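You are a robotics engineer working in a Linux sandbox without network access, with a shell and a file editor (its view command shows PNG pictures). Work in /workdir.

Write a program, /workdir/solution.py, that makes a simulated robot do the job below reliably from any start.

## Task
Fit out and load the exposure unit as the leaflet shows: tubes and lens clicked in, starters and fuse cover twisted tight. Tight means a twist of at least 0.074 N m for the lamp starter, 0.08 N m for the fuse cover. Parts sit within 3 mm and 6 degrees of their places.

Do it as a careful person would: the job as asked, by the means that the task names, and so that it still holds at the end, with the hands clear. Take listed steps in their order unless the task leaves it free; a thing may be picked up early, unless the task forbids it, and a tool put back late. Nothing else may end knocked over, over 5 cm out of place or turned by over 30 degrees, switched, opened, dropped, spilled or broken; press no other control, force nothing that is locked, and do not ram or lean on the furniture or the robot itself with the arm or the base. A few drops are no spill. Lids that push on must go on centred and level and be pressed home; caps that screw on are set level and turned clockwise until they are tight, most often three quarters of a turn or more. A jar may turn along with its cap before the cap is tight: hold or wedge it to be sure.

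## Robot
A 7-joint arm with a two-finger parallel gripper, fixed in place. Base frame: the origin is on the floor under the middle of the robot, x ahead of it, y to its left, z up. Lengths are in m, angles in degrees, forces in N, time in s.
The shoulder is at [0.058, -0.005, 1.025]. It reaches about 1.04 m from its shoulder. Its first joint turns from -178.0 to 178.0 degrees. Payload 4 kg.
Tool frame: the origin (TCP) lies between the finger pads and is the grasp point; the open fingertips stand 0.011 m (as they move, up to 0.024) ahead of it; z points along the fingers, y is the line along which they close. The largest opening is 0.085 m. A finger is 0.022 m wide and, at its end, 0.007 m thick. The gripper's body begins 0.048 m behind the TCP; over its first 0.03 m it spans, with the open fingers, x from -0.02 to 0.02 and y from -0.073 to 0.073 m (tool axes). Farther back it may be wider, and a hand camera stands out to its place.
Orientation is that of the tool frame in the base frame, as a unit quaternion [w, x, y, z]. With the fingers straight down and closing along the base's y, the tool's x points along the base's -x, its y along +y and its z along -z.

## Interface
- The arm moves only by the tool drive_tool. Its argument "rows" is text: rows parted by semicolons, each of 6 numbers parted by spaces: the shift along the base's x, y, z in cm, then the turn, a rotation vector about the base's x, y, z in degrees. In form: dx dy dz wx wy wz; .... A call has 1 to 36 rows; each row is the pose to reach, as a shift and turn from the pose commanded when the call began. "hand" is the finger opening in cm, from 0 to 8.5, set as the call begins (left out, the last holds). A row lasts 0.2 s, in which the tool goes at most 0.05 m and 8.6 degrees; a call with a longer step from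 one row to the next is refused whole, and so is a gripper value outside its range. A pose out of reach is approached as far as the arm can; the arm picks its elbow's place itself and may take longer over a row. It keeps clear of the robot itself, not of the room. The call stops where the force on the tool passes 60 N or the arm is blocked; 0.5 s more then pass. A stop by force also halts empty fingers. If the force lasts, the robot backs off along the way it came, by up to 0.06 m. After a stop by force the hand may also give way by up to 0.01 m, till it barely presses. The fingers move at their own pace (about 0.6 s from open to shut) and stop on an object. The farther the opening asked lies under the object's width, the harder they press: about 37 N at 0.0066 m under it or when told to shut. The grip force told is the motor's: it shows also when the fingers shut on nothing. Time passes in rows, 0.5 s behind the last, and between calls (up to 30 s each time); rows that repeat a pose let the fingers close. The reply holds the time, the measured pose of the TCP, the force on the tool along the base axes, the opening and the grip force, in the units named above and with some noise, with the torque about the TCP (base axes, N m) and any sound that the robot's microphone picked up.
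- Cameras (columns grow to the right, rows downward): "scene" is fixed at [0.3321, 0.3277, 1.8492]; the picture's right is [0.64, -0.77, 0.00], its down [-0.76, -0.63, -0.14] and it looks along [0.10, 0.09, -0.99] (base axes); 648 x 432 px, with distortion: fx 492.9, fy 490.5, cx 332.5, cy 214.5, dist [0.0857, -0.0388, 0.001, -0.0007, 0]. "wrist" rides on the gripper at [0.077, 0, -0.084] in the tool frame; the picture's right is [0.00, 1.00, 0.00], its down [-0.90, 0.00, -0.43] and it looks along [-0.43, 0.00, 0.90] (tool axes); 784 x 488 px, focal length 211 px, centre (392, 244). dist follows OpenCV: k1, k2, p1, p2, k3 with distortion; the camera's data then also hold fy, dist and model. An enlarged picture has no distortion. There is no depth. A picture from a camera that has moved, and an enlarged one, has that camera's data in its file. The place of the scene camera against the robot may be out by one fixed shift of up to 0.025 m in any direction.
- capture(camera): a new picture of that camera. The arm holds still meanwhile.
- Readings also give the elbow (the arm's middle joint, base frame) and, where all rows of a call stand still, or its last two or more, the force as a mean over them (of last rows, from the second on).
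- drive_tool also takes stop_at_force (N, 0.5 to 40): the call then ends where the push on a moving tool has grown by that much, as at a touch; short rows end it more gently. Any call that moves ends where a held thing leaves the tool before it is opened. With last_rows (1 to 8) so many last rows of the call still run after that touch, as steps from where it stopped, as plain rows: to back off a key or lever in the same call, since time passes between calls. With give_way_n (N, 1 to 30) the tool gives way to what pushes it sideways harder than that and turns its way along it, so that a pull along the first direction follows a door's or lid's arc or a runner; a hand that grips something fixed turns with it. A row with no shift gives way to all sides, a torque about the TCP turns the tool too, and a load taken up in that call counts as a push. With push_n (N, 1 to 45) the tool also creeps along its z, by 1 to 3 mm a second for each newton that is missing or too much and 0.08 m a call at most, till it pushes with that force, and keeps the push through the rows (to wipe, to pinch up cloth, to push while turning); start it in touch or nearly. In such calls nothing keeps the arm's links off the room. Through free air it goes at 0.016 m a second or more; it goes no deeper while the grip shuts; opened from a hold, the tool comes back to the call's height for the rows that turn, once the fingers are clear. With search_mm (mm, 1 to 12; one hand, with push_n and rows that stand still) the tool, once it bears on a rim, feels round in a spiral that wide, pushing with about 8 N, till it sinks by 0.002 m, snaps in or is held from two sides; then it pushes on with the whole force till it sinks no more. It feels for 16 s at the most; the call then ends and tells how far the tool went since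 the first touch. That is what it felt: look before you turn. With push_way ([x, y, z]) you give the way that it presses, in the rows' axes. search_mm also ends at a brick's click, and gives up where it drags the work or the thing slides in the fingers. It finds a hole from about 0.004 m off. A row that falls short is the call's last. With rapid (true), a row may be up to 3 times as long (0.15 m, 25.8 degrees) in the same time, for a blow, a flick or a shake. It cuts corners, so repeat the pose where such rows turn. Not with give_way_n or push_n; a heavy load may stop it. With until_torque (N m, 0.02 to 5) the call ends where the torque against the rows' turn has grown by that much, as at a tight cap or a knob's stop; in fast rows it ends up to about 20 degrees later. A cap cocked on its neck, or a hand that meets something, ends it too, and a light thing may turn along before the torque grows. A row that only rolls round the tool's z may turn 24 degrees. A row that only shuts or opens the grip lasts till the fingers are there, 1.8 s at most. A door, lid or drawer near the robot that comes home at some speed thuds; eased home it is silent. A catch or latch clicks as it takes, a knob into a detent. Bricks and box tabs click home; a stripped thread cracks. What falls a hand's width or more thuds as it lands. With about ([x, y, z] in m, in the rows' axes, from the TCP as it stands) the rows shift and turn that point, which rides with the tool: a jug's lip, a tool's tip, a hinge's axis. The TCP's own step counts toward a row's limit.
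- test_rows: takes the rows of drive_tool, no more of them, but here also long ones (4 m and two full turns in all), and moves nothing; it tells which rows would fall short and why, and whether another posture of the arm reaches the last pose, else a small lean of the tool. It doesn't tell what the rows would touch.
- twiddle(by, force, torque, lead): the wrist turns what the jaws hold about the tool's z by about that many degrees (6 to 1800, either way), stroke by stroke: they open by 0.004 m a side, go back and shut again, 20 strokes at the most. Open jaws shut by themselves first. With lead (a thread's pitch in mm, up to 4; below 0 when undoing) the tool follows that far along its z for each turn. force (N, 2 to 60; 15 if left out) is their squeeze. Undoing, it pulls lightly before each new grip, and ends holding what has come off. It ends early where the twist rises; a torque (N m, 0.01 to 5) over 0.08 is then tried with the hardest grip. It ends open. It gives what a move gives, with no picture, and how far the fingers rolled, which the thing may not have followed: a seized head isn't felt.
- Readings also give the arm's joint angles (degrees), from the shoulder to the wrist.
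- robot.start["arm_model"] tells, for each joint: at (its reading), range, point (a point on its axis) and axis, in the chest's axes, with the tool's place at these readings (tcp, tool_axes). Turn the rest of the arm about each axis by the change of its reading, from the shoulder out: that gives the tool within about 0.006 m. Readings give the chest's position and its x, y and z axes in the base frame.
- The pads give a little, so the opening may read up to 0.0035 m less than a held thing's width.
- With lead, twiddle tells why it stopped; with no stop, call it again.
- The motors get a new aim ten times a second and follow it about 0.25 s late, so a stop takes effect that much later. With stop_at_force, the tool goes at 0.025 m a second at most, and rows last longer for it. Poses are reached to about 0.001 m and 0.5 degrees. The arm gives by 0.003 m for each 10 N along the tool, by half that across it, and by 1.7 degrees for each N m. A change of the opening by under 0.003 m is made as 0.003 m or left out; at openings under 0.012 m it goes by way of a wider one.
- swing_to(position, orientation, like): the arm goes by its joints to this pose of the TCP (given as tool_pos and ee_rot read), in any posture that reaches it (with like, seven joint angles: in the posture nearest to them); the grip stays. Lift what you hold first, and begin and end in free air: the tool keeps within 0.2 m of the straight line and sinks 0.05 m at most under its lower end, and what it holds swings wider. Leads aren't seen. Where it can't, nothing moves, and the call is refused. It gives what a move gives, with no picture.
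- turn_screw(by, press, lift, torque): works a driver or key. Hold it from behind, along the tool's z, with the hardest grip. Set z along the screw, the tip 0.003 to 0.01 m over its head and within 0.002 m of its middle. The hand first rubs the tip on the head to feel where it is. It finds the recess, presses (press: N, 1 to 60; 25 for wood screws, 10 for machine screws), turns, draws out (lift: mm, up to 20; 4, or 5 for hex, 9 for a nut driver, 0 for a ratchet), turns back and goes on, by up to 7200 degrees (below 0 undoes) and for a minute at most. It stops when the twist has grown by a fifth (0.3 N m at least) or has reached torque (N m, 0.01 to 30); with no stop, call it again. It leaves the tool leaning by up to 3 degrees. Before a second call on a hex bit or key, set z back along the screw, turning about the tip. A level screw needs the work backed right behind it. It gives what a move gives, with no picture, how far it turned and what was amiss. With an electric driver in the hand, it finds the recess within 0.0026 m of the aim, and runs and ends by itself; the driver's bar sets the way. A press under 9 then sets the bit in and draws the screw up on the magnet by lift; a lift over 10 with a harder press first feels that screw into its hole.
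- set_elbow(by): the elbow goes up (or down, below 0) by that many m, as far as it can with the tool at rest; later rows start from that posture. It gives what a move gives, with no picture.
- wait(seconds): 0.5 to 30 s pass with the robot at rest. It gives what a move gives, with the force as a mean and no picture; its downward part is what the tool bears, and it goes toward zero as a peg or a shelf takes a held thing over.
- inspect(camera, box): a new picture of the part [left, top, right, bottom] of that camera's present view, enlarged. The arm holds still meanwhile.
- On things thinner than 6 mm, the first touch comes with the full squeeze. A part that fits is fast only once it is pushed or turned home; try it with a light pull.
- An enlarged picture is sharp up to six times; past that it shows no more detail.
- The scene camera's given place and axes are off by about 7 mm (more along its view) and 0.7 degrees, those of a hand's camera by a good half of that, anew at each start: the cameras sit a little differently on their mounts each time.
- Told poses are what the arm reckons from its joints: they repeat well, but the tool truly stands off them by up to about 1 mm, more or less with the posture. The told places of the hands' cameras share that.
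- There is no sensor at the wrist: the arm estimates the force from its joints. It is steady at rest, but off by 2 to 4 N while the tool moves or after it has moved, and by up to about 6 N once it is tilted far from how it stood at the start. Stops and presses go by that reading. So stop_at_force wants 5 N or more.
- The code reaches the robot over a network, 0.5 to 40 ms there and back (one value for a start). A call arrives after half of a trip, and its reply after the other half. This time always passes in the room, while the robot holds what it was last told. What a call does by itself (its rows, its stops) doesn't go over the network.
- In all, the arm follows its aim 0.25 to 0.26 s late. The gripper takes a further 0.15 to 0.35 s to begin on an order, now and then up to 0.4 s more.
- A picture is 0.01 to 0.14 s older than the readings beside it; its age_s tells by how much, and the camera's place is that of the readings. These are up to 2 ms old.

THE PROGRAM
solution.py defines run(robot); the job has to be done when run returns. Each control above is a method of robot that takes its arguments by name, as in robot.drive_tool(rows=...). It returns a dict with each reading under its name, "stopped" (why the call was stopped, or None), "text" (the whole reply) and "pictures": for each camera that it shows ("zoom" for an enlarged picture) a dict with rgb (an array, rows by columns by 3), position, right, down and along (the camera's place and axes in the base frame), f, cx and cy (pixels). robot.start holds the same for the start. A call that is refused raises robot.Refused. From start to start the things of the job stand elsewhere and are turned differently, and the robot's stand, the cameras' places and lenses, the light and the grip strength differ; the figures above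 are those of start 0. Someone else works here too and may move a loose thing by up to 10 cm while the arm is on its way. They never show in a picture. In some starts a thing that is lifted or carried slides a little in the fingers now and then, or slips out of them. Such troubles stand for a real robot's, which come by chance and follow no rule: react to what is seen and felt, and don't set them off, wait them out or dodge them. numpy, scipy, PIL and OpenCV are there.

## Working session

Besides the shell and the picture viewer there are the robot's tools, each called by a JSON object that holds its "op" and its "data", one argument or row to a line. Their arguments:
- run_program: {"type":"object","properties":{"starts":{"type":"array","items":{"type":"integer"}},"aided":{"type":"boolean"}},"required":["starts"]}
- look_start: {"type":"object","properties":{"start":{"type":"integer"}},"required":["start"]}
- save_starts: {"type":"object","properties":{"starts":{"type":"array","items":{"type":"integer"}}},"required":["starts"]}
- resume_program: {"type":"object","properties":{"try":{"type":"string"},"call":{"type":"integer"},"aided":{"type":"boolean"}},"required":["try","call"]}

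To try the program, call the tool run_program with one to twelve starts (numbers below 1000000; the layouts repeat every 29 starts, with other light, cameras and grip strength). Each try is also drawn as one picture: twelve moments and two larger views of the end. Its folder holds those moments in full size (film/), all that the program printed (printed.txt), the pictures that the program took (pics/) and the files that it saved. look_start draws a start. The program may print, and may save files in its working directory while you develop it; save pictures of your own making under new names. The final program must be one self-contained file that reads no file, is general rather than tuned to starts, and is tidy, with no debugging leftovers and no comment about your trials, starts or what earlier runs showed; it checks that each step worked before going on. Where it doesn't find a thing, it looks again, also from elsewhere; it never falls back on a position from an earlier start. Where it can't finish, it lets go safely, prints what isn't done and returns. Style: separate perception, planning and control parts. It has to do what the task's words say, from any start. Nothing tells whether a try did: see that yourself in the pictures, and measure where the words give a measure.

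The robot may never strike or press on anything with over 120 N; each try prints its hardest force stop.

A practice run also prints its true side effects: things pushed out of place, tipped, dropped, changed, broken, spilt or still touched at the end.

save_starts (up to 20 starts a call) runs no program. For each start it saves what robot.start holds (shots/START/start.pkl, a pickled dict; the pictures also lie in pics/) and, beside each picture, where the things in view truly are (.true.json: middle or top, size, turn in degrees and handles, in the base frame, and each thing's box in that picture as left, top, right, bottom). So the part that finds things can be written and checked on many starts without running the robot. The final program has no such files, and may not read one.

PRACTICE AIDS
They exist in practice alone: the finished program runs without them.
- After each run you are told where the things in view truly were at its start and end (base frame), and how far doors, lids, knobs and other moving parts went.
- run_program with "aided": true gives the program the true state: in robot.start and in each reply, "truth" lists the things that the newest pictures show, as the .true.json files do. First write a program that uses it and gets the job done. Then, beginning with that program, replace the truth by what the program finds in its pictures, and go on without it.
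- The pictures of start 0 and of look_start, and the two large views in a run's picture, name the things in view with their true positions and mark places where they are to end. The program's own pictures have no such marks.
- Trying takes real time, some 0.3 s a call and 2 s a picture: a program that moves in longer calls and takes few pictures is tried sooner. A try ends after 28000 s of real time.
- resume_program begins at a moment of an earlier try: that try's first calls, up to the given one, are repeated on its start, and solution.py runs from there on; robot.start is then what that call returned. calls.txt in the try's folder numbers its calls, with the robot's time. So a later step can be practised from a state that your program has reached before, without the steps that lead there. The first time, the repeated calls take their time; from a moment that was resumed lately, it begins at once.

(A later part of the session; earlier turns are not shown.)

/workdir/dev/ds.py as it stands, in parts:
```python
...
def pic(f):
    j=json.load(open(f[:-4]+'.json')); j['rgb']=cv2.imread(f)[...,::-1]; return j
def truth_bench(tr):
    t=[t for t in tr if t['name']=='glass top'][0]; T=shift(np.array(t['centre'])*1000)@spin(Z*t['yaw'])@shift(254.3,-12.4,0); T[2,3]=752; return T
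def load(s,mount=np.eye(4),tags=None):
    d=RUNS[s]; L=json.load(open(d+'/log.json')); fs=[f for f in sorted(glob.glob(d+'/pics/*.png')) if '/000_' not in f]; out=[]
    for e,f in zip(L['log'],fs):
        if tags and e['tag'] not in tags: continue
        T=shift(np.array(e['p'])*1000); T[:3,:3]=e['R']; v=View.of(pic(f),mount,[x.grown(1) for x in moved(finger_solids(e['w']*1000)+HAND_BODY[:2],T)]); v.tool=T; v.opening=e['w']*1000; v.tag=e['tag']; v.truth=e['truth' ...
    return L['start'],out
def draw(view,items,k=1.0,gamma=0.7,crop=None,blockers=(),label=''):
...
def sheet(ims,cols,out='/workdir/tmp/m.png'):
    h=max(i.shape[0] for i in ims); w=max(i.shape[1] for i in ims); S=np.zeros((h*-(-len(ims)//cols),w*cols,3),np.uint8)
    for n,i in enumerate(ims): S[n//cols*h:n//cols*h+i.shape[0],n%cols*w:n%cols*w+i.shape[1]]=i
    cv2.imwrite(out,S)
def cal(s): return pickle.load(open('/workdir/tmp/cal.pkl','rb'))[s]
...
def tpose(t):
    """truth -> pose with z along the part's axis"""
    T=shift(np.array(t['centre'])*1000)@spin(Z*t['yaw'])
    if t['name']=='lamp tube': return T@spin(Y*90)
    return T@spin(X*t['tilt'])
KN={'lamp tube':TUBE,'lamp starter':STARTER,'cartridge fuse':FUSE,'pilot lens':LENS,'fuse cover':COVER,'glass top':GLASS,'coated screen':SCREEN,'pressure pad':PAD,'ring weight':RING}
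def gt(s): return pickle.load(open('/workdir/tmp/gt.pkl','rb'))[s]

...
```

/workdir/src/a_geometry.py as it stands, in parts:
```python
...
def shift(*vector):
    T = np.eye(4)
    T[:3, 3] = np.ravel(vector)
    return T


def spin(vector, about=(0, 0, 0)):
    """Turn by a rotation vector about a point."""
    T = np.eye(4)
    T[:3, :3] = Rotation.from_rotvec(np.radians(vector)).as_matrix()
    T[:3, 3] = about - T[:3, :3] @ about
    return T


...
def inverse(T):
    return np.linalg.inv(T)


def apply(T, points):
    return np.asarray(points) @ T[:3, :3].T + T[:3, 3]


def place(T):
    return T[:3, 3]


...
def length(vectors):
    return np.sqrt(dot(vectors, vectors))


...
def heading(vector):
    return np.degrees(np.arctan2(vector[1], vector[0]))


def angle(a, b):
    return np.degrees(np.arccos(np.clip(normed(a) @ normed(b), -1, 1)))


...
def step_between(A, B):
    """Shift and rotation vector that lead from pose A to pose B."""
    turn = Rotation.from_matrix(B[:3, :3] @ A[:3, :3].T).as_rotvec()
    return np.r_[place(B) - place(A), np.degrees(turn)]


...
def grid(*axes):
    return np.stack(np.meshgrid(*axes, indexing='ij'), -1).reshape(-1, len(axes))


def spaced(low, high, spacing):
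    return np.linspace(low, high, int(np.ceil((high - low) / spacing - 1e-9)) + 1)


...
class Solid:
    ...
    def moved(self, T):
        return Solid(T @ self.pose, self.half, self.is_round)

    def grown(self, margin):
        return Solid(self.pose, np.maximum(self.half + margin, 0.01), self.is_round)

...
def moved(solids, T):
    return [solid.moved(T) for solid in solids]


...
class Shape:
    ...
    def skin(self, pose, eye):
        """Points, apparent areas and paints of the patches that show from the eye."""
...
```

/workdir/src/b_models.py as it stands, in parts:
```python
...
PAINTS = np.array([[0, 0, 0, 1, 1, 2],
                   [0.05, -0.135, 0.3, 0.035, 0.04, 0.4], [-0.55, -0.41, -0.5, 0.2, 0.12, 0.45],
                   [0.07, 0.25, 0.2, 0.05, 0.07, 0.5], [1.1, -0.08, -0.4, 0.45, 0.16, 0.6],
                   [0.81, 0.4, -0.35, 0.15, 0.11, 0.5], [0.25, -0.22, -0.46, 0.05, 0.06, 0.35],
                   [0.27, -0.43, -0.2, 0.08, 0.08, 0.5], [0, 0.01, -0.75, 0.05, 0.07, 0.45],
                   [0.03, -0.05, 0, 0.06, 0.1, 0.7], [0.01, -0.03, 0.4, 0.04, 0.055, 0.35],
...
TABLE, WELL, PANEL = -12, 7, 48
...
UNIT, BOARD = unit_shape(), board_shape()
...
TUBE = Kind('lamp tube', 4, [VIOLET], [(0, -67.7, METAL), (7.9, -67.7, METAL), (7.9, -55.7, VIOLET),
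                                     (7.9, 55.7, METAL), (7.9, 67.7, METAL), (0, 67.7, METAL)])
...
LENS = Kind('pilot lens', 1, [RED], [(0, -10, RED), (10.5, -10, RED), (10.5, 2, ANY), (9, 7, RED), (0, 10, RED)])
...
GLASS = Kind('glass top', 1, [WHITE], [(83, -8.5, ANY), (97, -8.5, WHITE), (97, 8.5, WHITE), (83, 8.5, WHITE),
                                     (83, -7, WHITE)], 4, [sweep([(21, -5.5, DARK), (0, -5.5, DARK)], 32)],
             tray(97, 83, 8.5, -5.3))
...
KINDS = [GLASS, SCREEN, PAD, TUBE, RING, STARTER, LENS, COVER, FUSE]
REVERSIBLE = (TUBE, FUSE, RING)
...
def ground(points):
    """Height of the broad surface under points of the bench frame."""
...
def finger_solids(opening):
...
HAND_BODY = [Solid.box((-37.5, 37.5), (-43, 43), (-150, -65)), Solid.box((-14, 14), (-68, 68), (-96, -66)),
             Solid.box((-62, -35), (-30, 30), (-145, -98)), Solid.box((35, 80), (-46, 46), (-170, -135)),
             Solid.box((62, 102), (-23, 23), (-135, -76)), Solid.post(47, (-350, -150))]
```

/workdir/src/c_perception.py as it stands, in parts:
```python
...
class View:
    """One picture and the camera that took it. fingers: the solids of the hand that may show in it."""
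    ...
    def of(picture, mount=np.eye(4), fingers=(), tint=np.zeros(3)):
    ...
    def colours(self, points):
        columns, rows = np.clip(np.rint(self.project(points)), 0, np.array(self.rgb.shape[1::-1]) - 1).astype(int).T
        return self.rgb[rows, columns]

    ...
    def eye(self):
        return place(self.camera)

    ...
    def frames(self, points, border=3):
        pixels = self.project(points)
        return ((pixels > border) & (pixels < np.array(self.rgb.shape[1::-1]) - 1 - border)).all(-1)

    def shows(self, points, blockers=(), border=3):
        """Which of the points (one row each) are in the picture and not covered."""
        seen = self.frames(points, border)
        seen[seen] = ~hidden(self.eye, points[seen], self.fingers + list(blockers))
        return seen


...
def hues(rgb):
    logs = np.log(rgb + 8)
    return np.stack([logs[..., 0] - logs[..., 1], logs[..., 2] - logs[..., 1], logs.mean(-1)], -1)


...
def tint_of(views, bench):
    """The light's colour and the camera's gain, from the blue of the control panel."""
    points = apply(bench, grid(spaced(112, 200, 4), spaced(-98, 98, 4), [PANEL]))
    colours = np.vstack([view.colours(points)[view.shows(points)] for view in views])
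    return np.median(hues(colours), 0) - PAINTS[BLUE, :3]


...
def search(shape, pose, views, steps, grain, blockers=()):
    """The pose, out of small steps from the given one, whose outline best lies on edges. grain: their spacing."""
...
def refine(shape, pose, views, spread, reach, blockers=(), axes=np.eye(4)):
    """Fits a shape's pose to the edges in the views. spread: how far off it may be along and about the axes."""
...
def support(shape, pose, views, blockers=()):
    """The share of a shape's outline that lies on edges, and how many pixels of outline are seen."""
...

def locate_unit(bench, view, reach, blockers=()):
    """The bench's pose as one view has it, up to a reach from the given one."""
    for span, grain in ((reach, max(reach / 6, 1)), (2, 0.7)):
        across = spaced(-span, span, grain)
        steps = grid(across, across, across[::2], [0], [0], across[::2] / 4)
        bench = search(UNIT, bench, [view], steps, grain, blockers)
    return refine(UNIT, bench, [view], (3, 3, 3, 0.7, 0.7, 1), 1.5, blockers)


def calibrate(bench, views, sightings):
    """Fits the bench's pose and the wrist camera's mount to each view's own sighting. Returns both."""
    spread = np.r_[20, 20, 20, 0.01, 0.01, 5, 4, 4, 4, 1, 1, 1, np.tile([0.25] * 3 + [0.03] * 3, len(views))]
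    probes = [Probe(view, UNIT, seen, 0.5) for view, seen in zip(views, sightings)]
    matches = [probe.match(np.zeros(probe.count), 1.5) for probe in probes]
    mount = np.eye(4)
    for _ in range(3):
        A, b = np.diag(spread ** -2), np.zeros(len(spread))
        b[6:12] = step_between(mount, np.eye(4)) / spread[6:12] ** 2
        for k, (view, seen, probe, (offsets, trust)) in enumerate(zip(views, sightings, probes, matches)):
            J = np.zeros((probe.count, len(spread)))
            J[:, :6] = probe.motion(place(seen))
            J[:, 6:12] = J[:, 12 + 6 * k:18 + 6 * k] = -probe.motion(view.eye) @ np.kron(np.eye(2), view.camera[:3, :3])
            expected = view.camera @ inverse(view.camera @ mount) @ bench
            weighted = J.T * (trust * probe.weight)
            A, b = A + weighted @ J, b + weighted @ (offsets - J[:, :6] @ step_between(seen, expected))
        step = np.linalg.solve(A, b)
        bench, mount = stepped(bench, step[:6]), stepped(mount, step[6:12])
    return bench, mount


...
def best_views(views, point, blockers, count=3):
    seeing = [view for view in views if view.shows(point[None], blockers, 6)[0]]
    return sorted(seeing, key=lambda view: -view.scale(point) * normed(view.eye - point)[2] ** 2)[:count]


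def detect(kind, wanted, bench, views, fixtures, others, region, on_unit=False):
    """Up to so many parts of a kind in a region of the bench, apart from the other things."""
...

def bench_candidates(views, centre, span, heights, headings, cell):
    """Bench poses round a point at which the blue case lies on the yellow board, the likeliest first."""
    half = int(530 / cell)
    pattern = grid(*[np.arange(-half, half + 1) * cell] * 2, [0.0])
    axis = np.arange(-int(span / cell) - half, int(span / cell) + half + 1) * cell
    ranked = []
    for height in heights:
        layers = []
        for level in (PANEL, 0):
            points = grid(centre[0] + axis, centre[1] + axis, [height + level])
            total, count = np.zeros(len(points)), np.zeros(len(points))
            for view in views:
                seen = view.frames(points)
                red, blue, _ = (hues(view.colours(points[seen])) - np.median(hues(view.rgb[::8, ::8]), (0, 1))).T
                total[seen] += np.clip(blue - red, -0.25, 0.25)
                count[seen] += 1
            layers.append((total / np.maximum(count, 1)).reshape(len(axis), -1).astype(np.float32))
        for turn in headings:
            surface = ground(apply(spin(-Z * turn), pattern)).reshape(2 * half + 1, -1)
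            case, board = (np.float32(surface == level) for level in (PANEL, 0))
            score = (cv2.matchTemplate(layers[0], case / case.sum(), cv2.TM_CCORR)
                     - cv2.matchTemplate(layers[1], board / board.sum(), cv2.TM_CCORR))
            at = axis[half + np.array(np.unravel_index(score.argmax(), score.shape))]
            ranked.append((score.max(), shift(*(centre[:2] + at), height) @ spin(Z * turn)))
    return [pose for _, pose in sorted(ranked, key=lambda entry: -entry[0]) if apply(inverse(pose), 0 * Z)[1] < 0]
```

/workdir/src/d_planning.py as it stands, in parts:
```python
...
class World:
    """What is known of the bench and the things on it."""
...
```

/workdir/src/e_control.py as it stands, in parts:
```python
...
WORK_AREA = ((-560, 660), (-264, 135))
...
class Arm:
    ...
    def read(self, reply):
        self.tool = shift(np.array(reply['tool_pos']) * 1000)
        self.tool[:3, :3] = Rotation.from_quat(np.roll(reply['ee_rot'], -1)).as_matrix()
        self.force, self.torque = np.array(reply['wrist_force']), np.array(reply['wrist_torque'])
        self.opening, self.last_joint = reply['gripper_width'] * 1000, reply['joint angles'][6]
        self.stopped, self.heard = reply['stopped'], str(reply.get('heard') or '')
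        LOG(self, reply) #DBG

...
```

View /workdir/tmp/m.png

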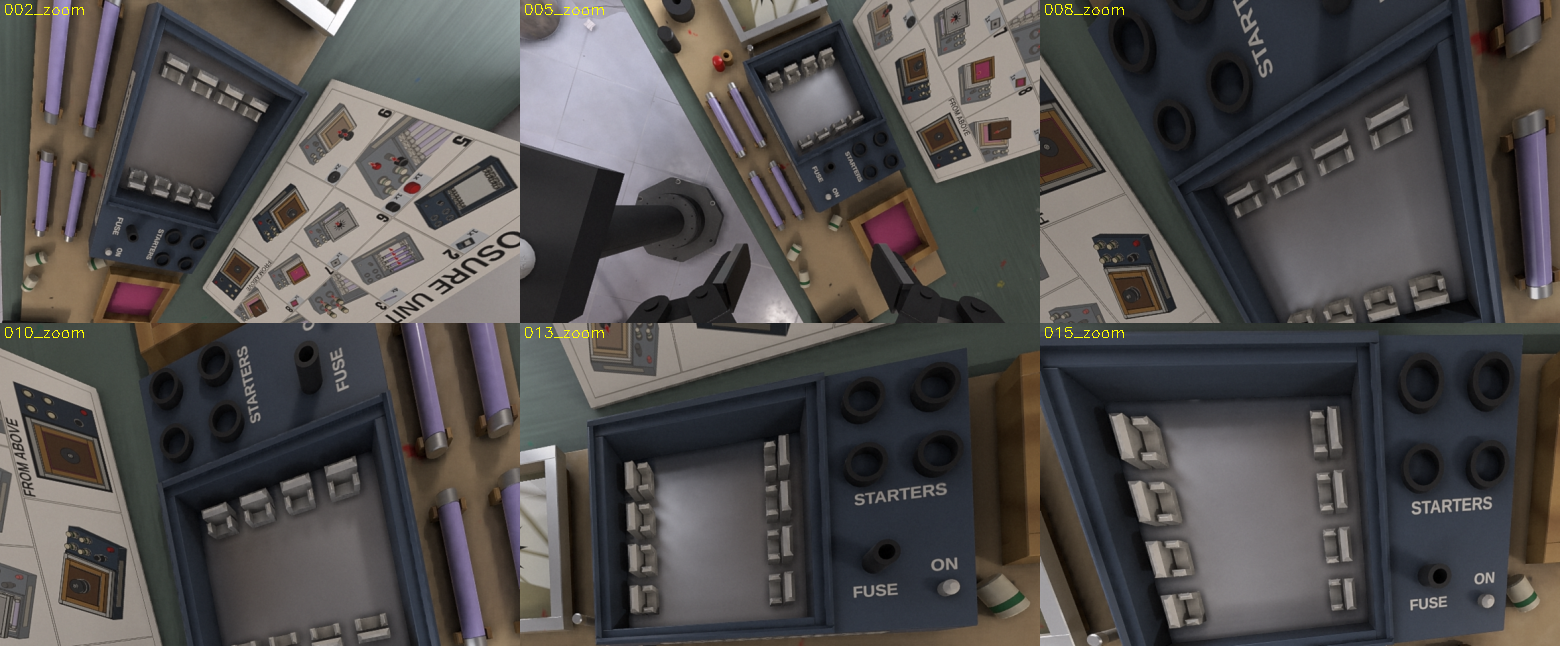

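```bash
cd /workdir; cat >> dev/ds.py <<'E'
def shots(run,mount=None,tint=None):
    d=glob.glob('/workdir/runs/'+run)[0]; L=pickle.load(open(d+'/shots.pkl','rb')); fs=sorted(glob.glob(d+'/pics/*_zoom.png'),key=lambda f:(int(os.path.basename(f).split('_')[0]),f)); assert len(L)==len(fs),(len(L),len(fs))
    class Lazy:
        def __len__(s): return len(L)
        log=L; files=fs
        def __getitem__(s,k):
            if isinstance(k,slice): return [s[i] for i in range(len(L))[k]]
            e=L[k]; v=View.of(pic(fs[k]),e['mount'] if mount is None else mount,[x.grown(1) for x in moved(finger_solids(e['opening'])+HAND_BODY[:2],e['tool'])],e['tint'] if tint is None else tint); v.e=e; return v
    return Lazy()
def run_truth(V):
    out=[]
    for e in V.log:
        for t in e['truth'] or []:
            if t['name'] in KN and all(length(np.array(t['centre'])-u['centre'])>0.006 for u in out): out.append(t)
    return out
E
python - <<'E'
p='/workdir/src/c_perception.py'; s=open(p).read()
a=s.index('def locate_unit'); b=s.index('def calibrate')
s=s[:a]+'''def locate_unit(bench, views, reach, blockers=()):
    """The bench's pose as the views have it, up to a reach from the given one."""
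    for span, grain in ((reach, max(reach / 6, 1)), (2, 0.7)):
        across = spaced(-span, span, grain)
        steps = grid(across, across, across[::2], [0], [0], across[::2] / 4)
        bench = search(UNIT, bench, views, steps, grain, blockers)
    spread = 0.7 if len(views) == 1 else 0.01
    return refine(UNIT, bench, views, (3, 3, 3, spread, spread, 1), 1.5, blockers)


'''+s[b:]
a=s.index('def bench_candidates')
s=s[:a]+'''def rough_bench(views, centre, span, headings, cell):
    """The bench pose, level with a point and round it, at which a blue case best lies on a yellow board."""
    half = int(530 / cell)
    pattern = grid(*[np.arange(-half, half + 1) * cell] * 2, [0.0])
    axis = np.arange(-int(span / cell) - half, int(span / cell) + half + 1) * cell
    layers, ranked = [], []
    for level in (PANEL, 0):
        points = centre + grid(axis, axis, [level])
        total, count = np.zeros(len(points)), np.zeros(len(points))
        for view in views:
            seen = view.frames(points)
            red, blue, _ = (hues(view.colours(points[seen])) - np.median(hues(view.rgb[::8, ::8]), (0, 1))).T
            total[seen] += np.clip(blue - red, -0.25, 0.25)
            count[seen] += 1
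        layers.append((total / np.maximum(count, 1)).reshape(len(axis), -1).astype(np.float32))
    for turn in headings:
        surface = ground(apply(spin(-Z * turn), pattern)).reshape(2 * half + 1, -1)
        case, board = (np.float32(surface == level) for level in (PANEL, 0))
        score = (cv2.matchTemplate(layers[0], case / case.sum(), cv2.TM_CCORR)
                 - cv2.matchTemplate(layers[1], board / board.sum(), cv2.TM_CCORR))
        at = axis[half + np.array(np.unravel_index(score.argmax(), score.shape))]
        ranked.append((score.max(), shift(centre + np.r_[at, 0]) @ spin(Z * turn)))
    return max(ranked, key=lambda entry: entry[0])[1]


def sight_bench(bench, views):
    """The bench's pose from wide wrist views, some cm and degrees from the given one, and how well it fits."""
    headings = heading(bench[:3, 0]) + np.arange(-8, 9, 1.5)
    fits = [locate_unit(rough_bench(views, place(bench) + Z * rise, 120, headings, 5), views, 12) for rise in range(-48, 49, 16)]
    supports = [support(UNIT, fit, views)[0] for fit in fits]
    return fits[np.argmax(supports)], max(supports)
'''
open(p,'w').write(s)
E
cat > dev/u4.py <<'E'
from ds import *
for s in range(58,70):
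    V=shots('013_start%d'%s); B0=truth_bench(run_truth(V)); t=time.process_time()
    b,q=sight_bench(V.log[0]['bench'],V[:2]); views=V[2:8]; bench=b
    sightings = [locate_unit(bench, [view], 12) for view in views]
    for _ in range(2):
        supports = np.array([support(UNIT, seen, [view])[0] for seen, view in zip(sightings, views)])
        good = np.flatnonzero(supports > 0.8 * np.median(supports))
        bench, mount = calibrate(bench, [views[k] for k in good], [sightings[k] for k in good])
        sightings = [locate_unit(view.camera @ inverse(view.camera @ mount) @ bench, [view], 2) for view in views]
    for view in views: view.camera = view.camera @ mount
    print(s,step_between(B0,b)[[0,1,2,5]],'%.2f'%q,step_between(B0,bench)[[0,1,2,5]],step_between(np.eye(4),mount),np.array([support(UNIT, bench, [view])[0] for view in views]),'%.1fs'%(time.process_time()-t))
    pickle.dump((bench,mount,tint_of(views,bench)),open('/workdir/tmp/cal%d.pkl'%s,'wb'))
E
cd dev;export OMP_NUM_THREADS=1 OPENBLAS_NUM_THREADS=1; python u4.py
```

```text
58 [-5.3   2.7  -0.57  0.08] 0.52 [ 0.43 -0.69 -1.41 -0.17] [-3.04  3.46  5.2  -0.05  0.    0.38] [0.72 0.6  0.65 0.76 0.8  0.74] 3.2s
59 [-5.38 -6.45  8.23  0.19] 0.52 [-0.31 -0.11 -1.04 -0.03] [ 7.26  1.98  1.4   0.87 -0.18  0.2 ] [0.79 0.76 0.79 0.87 0.83 0.84] 3.0s
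60 [-1.7  -0.58  0.34 -0.08] 0.68 [-1.74  0.7  -0.43  0.25] [ 2.46 -4.58  0.39 -0.32 -0.11 -0.38] [0.72 0.54 0.8  0.62 0.76 0.76] 2.9s
61 [ 1.89 -3.69 -1.89 -0.48] 0.57 [-0.48 -1.28 -0.74 -0.02] [-2.1  -3.41 -2.66 -0.09  0.43 -0.21] [0.72 0.76 0.81 0.84 0.82 0.81] 3.0s
62 [-2.95 -1.63  1.58 -0.03] 0.70 [-0.63 -0.49 -0.97 -0.08] [-0.79 -1.36  4.35  0.07  0.24  0.21] [0.72 0.74 0.78 0.82 0.8  0.71] 3.3s
63 [ 2.07 -4.54  0.6  -0.12] 0.59 [ 0.45 -0.28 -1.44 -0.19] [ 1.2  -1.56  0.64  0.33  0.13  0.31] [0.77 0.73 0.76 0.88 0.78 0.81] 3.5s
64 [ 9.99  1.51 -9.94  0.03] 0.54 [-0.05 -0.67 -0.86 -0.04] [ -3.55   0.21 -13.38  -0.19  -0.18  -0.07] [0.73 0.68 0.81 0.79 0.82 0.81] 3.2s
65 [ 0.36 -2.97 10.   -0.31] 0.53 [ 0.09 -0.28 -0.93 -0.24] [-2.46 -1.09  8.52  0.22  0.13  0.21] [0.76 0.78 0.78 0.78 0.74 0.79] 3.2s
66 [-0.11 -4.71  0.03 -0.13] 0.52 [-0.    0.11 -0.64 -0.03] [-0.55 -0.01  5.88  0.2   0.53  0.23] [0.63 0.69 0.71 0.73 0.73 0.76] 3.3s
67 [-3.17  0.44 -2.71  0.23] 0.66 [-1.17  1.74 -1.    0.17] [ 1.11  1.74  1.46 -0.1  -0.15 -0.15] [0.68 0.49 0.72 0.79 0.81 0.73] 3.2s
68 [-3.6   1.89  1.43  0.25] 0.51 [-0.42 -0.12 -0.4  -0.06] [-0.43  1.6   6.6  -0.    0.05  0.06] [0.61 0.59 0.62 0.68 0.76 0.71] 3.1s
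69 [-1.08 -0.6  -0.36  0.04] 0.67 [-0.82  0.31 -0.74 -0.01] [-0.09 -2.51  1.11 -0.14  0.04  0.14] [0.64 0.68 0.68 0.76 0.75 0.74] 3.2s
```

```bash
cd /workdir; cat > dev/u5.py <<'E'
import ds
from ds import *
if os.environ.get('V'): ds.DEBUG=lambda k,seed,fits: print('    ',k.name,seed,np.array([f[0] for f in fits]))
ims=[]
for s in map(int,sys.argv[1:]) if sys.argv[1:] else range(58,70):
    B,M,tint=pickle.load(open('/workdir/tmp/cal%d.pkl'%s,'rb')); V=shots('0*_start%d'%s,M,tint); sv=V[8:20]; tr=run_truth(V)
    things=[]; fx=World(B).fixtures; out=[]; t0=time.process_time()
    for k in KINDS:
        f=detect(k,k.count,B,sv,fx,things,WORK_AREA); things+=f; G=[t for t in tr if KN[t['name']] is k]; o=[]; hit=[]
        for th in f:
            t=min(G,key=lambda t:length(np.array(t['centre'])*1000-place(th.pose))); T=tpose(t); e=length((place(T)-place(th.pose)+Z*(-1-7.5*(k is GLASS and 0)))); hit.append(t if e<15 else None)
            a=abs(angle(th.pose[:3,2],Z)-t['tilt']) if k not in REVERSIBLE else 0
            o.append('%.2f'%th.score+('(%.0fmm %.0fd)'%(e,a) if e>3 or a>6 else ''))
            if e>3 or a>6 or th.score<0.6: ims.append(draw(best_views(sv,place(th.pose),fx)[0],[(k.shape,th.pose)],310,0.8,(place(th.pose),max(k.shape.radius*1.4,30)),label='%d %s %s'%(s,k.name[-5:],o[-1])))
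        for t in G:
            if t not in hit: ims.append(draw(best_views(sv,place(tpose(t)),[])[0],[],310,0.8,(place(tpose(t)),max(k.shape.radius*1.4,30)),label='%d missed %s'%(s,k.name[-5:])))
        out.append(k.name.split()[-1][:5]+' '+' '.join(o)+' MISSING'*(k.count-len(f)))
    print(s,'%.0fs'%(time.process_time()-t0),' | '.join(out),flush=True)
if ims: sheet(ims[:30],6)
E
cd dev;export OMP_NUM_THREADS=1 OPENBLAS_NUM_THREADS=1; python u5.py
```

```text
58 8s top 0.55(5mm 3d) | scree 0.84 | pad 0.80 | tube 0.92 0.91 0.89 0.83 | weigh 0.93 0.79 | start 0.92 0.91 0.89 0.84 | lens 0.74 | cover 0.78 | fuse 0.79
59 7s top 0.70 | scree 0.63(15mm 0d) | pad 0.92 | tube 0.93 0.93 0.93 0.91 | weigh 0.95 0.94 | start 0.93 0.93 0.93 0.92 | lens 0.80 | cover 0.84 | fuse 0.75
60 7s top 0.85 | scree 0.58(18mm 0d) | pad 0.86 | tube 0.90 0.90 0.90 0.89 | weigh 0.95 0.88 | start 0.96 0.93 0.88 0.86 | lens 0.79 | cover 0.84 | fuse 0.62
61 7s top 0.56(6mm 1d) | scree 0.97 | pad 0.93 | tube 0.94 0.92 0.92 0.91 | weigh 0.99 0.94 | start 0.95 0.94 0.94 0.90 | lens 0.80 | cover 0.89 | fuse 0.76
62 7s top 0.56(8mm 0d) | scree 0.92 | pad 0.88 | tube 0.93 0.91 0.90 0.79(5mm 0d) | weigh 0.99 0.98 | start 0.97 0.93 0.93 0.92 | lens 0.57(2mm 15d) | cover 0.88 | fuse 0.80
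63 7s top  MISSING | scree 0.92 | pad 0.88 | tube 0.92 0.88 0.87 0.85 | weigh 0.91 0.85 | start 0.94 0.91 0.90 0.83 | lens 0.83 | cover 0.87 | fuse  MISSING
64 7s top 0.57(6mm 0d) | scree 0.94 | pad 0.83 | tube 0.93 0.92 0.92 0.90 | weigh 0.99 0.94 | start 0.93 0.93 0.91 0.90 | lens 0.88 | cover 0.86 | fuse 0.72
65 8s top  MISSING | scree 0.85 | pad 0.74 | tube 0.80 0.79 0.78 0.77 | weigh 0.93 0.51(697mm 0d) | start 0.92 0.90 0.83 0.80 | lens 0.79 | cover 0.84 | fuse 0.75
66 10s top 0.64(9mm 1d) | scree 0.87 | pad 0.86 | tube 0.92 0.91 0.89 0.89 | weigh 0.91 0.64(76mm 0d) | start 0.94 0.93 0.92 0.92 | lens 0.80 | cover 0.71 | fuse 0.81
67 7s top 0.64(5mm 0d) | scree 0.90 | pad 0.94 | tube 0.95 0.92 0.91 0.91 | weigh 0.94 0.87 | start 0.95 0.95 0.95 0.92 | lens 0.87 | cover 0.83 | fuse 0.79
68 8s top 0.56(8mm 1d) | scree  MISSING | pad 0.73 | tube 0.89 0.88 0.87 0.86 | weigh 0.96 0.93 | start 0.90 0.88 0.87 0.75 | lens 0.78 | cover 0.84 | fuse 0.52(236mm 0d)
69 8s top 0.56(8mm 0d) | scree 0.92 | pad 0.82 | tube 0.89 0.88 0.87(4mm 0d) 0.86 | weigh 0.99 0.53(697mm 0d) | start 0.94 0.93 0.91 0.87 | lens 0.74 | cover 0.80 | fuse 0.81
```

View /workdir/tmp/m.png

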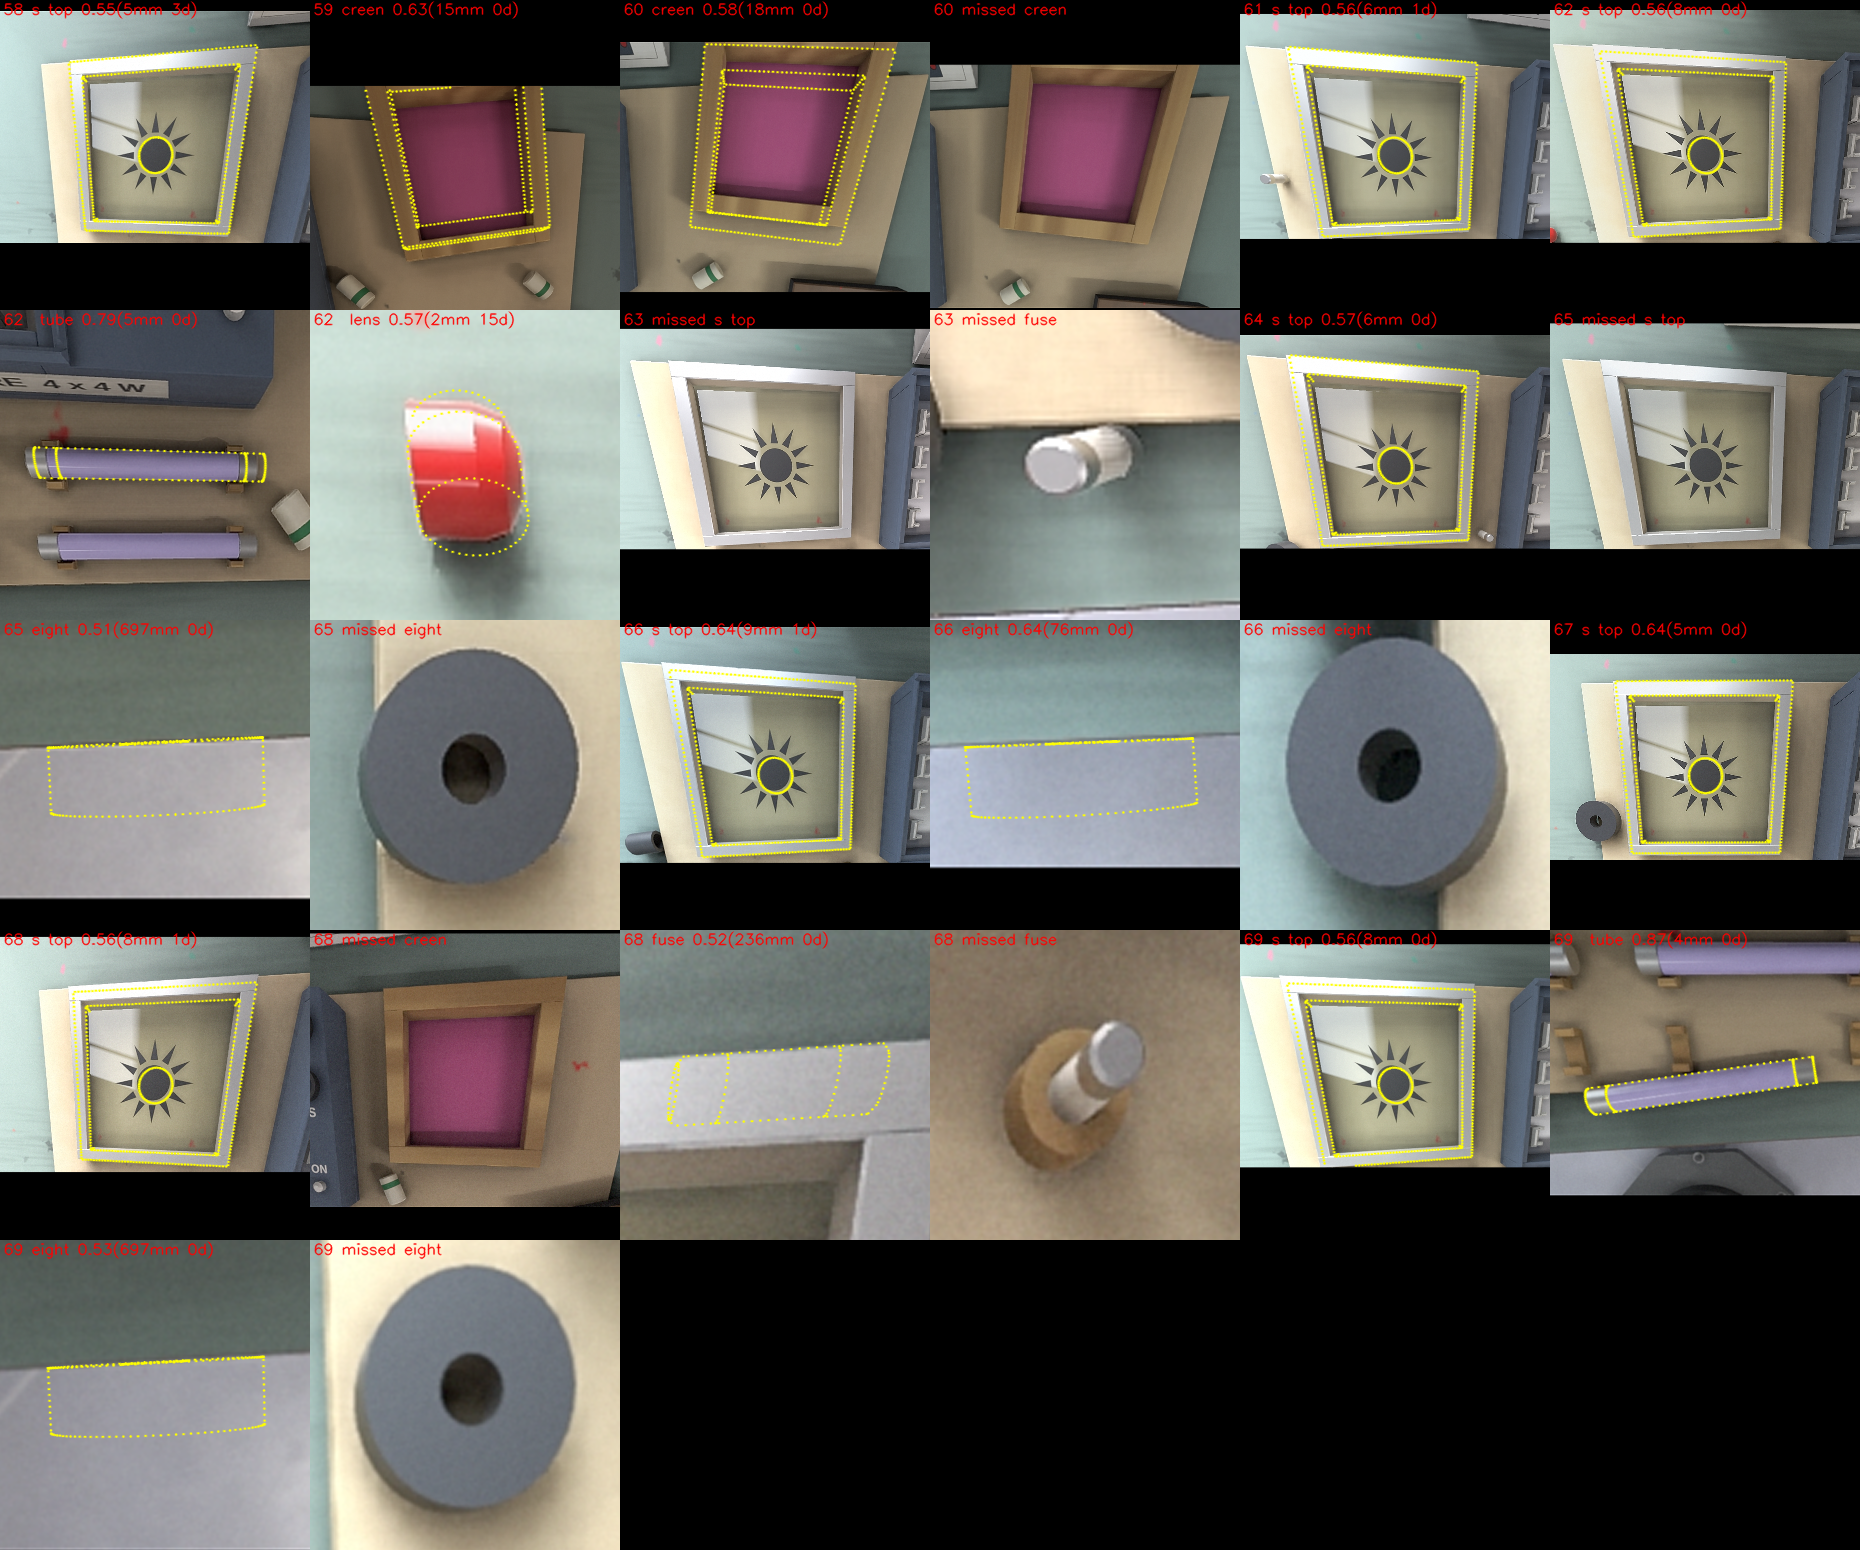

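```bash
cd /workdir; cat > dev/u6.py <<'E'
from ds import *
ims=[]
for s in (4,0,2,8,11,21):
    B,M=cal(s); tr,vs=load(s,M,tags=['pilot lens']); T=[T for n,T,q in gt(s) if n=='pilot lens'][0]
    ims.append(draw(vs[0],[],300,0.8,(place(T),20),label=str(s))); ims.append(draw(vs[0],[(LENS.shape,T)],300,0.8,(place(T),20),label=str(s)))
print([t for t in tr if t['name'] in ('pilot lens','glass top')])
V=shots('013_start62',*pickle.load(open('/workdir/tmp/cal62.pkl','rb'))[1:]); P=np.array([116,710,749.])
for v in V[8:20]:
    if v.frames(P[None])[0]: ims.append(draw(v,[],300,0.8,(P,20)))
sheet(ims,6)
# paint statistics at true poses
rows={}
for s in range(58,70):
    B,M,tint=pickle.load(open('/workdir/tmp/cal%d.pkl'%s,'rb')); V=shots('0*_start%d'%s,M,tint); sv=V[8:20]; fx=World(B).fixtures
    for t in run_truth(V):
        k=KN[t['name']]
        if t['tilt']>5 or k is TUBE: continue
        T=shift(-Z)@tpose(t)
        for v in best_views(sv,place(T),fx,2):
            p,a,c=k.shape.skin(T,v.eye); seen=v.shows(p,fx)
            for paint in set(c[seen]):
                m=seen&(c==paint)
                if m.sum()>8: rows.setdefault((k.name,paint),[]).append(np.median(hues(v.colours(p[m]))-tint,0))
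for (n,p),r in sorted(rows.items()): r=np.array(r); print(n,p,len(r),'model',PAINTS[p],'min',r.min(0),'med',np.median(r,0),'max',r.max(0))
E
cd dev;export OMP_NUM_THREADS=1 OPENBLAS_NUM_THREADS=1; python u6.py
```

```text
Traceback (most recent call last):
  File "/workdir/dev/u6.py", line 5, in <module>
    ims.append(draw(vs[0],[],300,0.8,(place(T),20),label=str(s))); ims.append(draw(vs[0],[(LENS.shape,T)],300,0.8,(place(T),20),label=str(s)))
                    ~~^^^
IndexError: list index out of range
```

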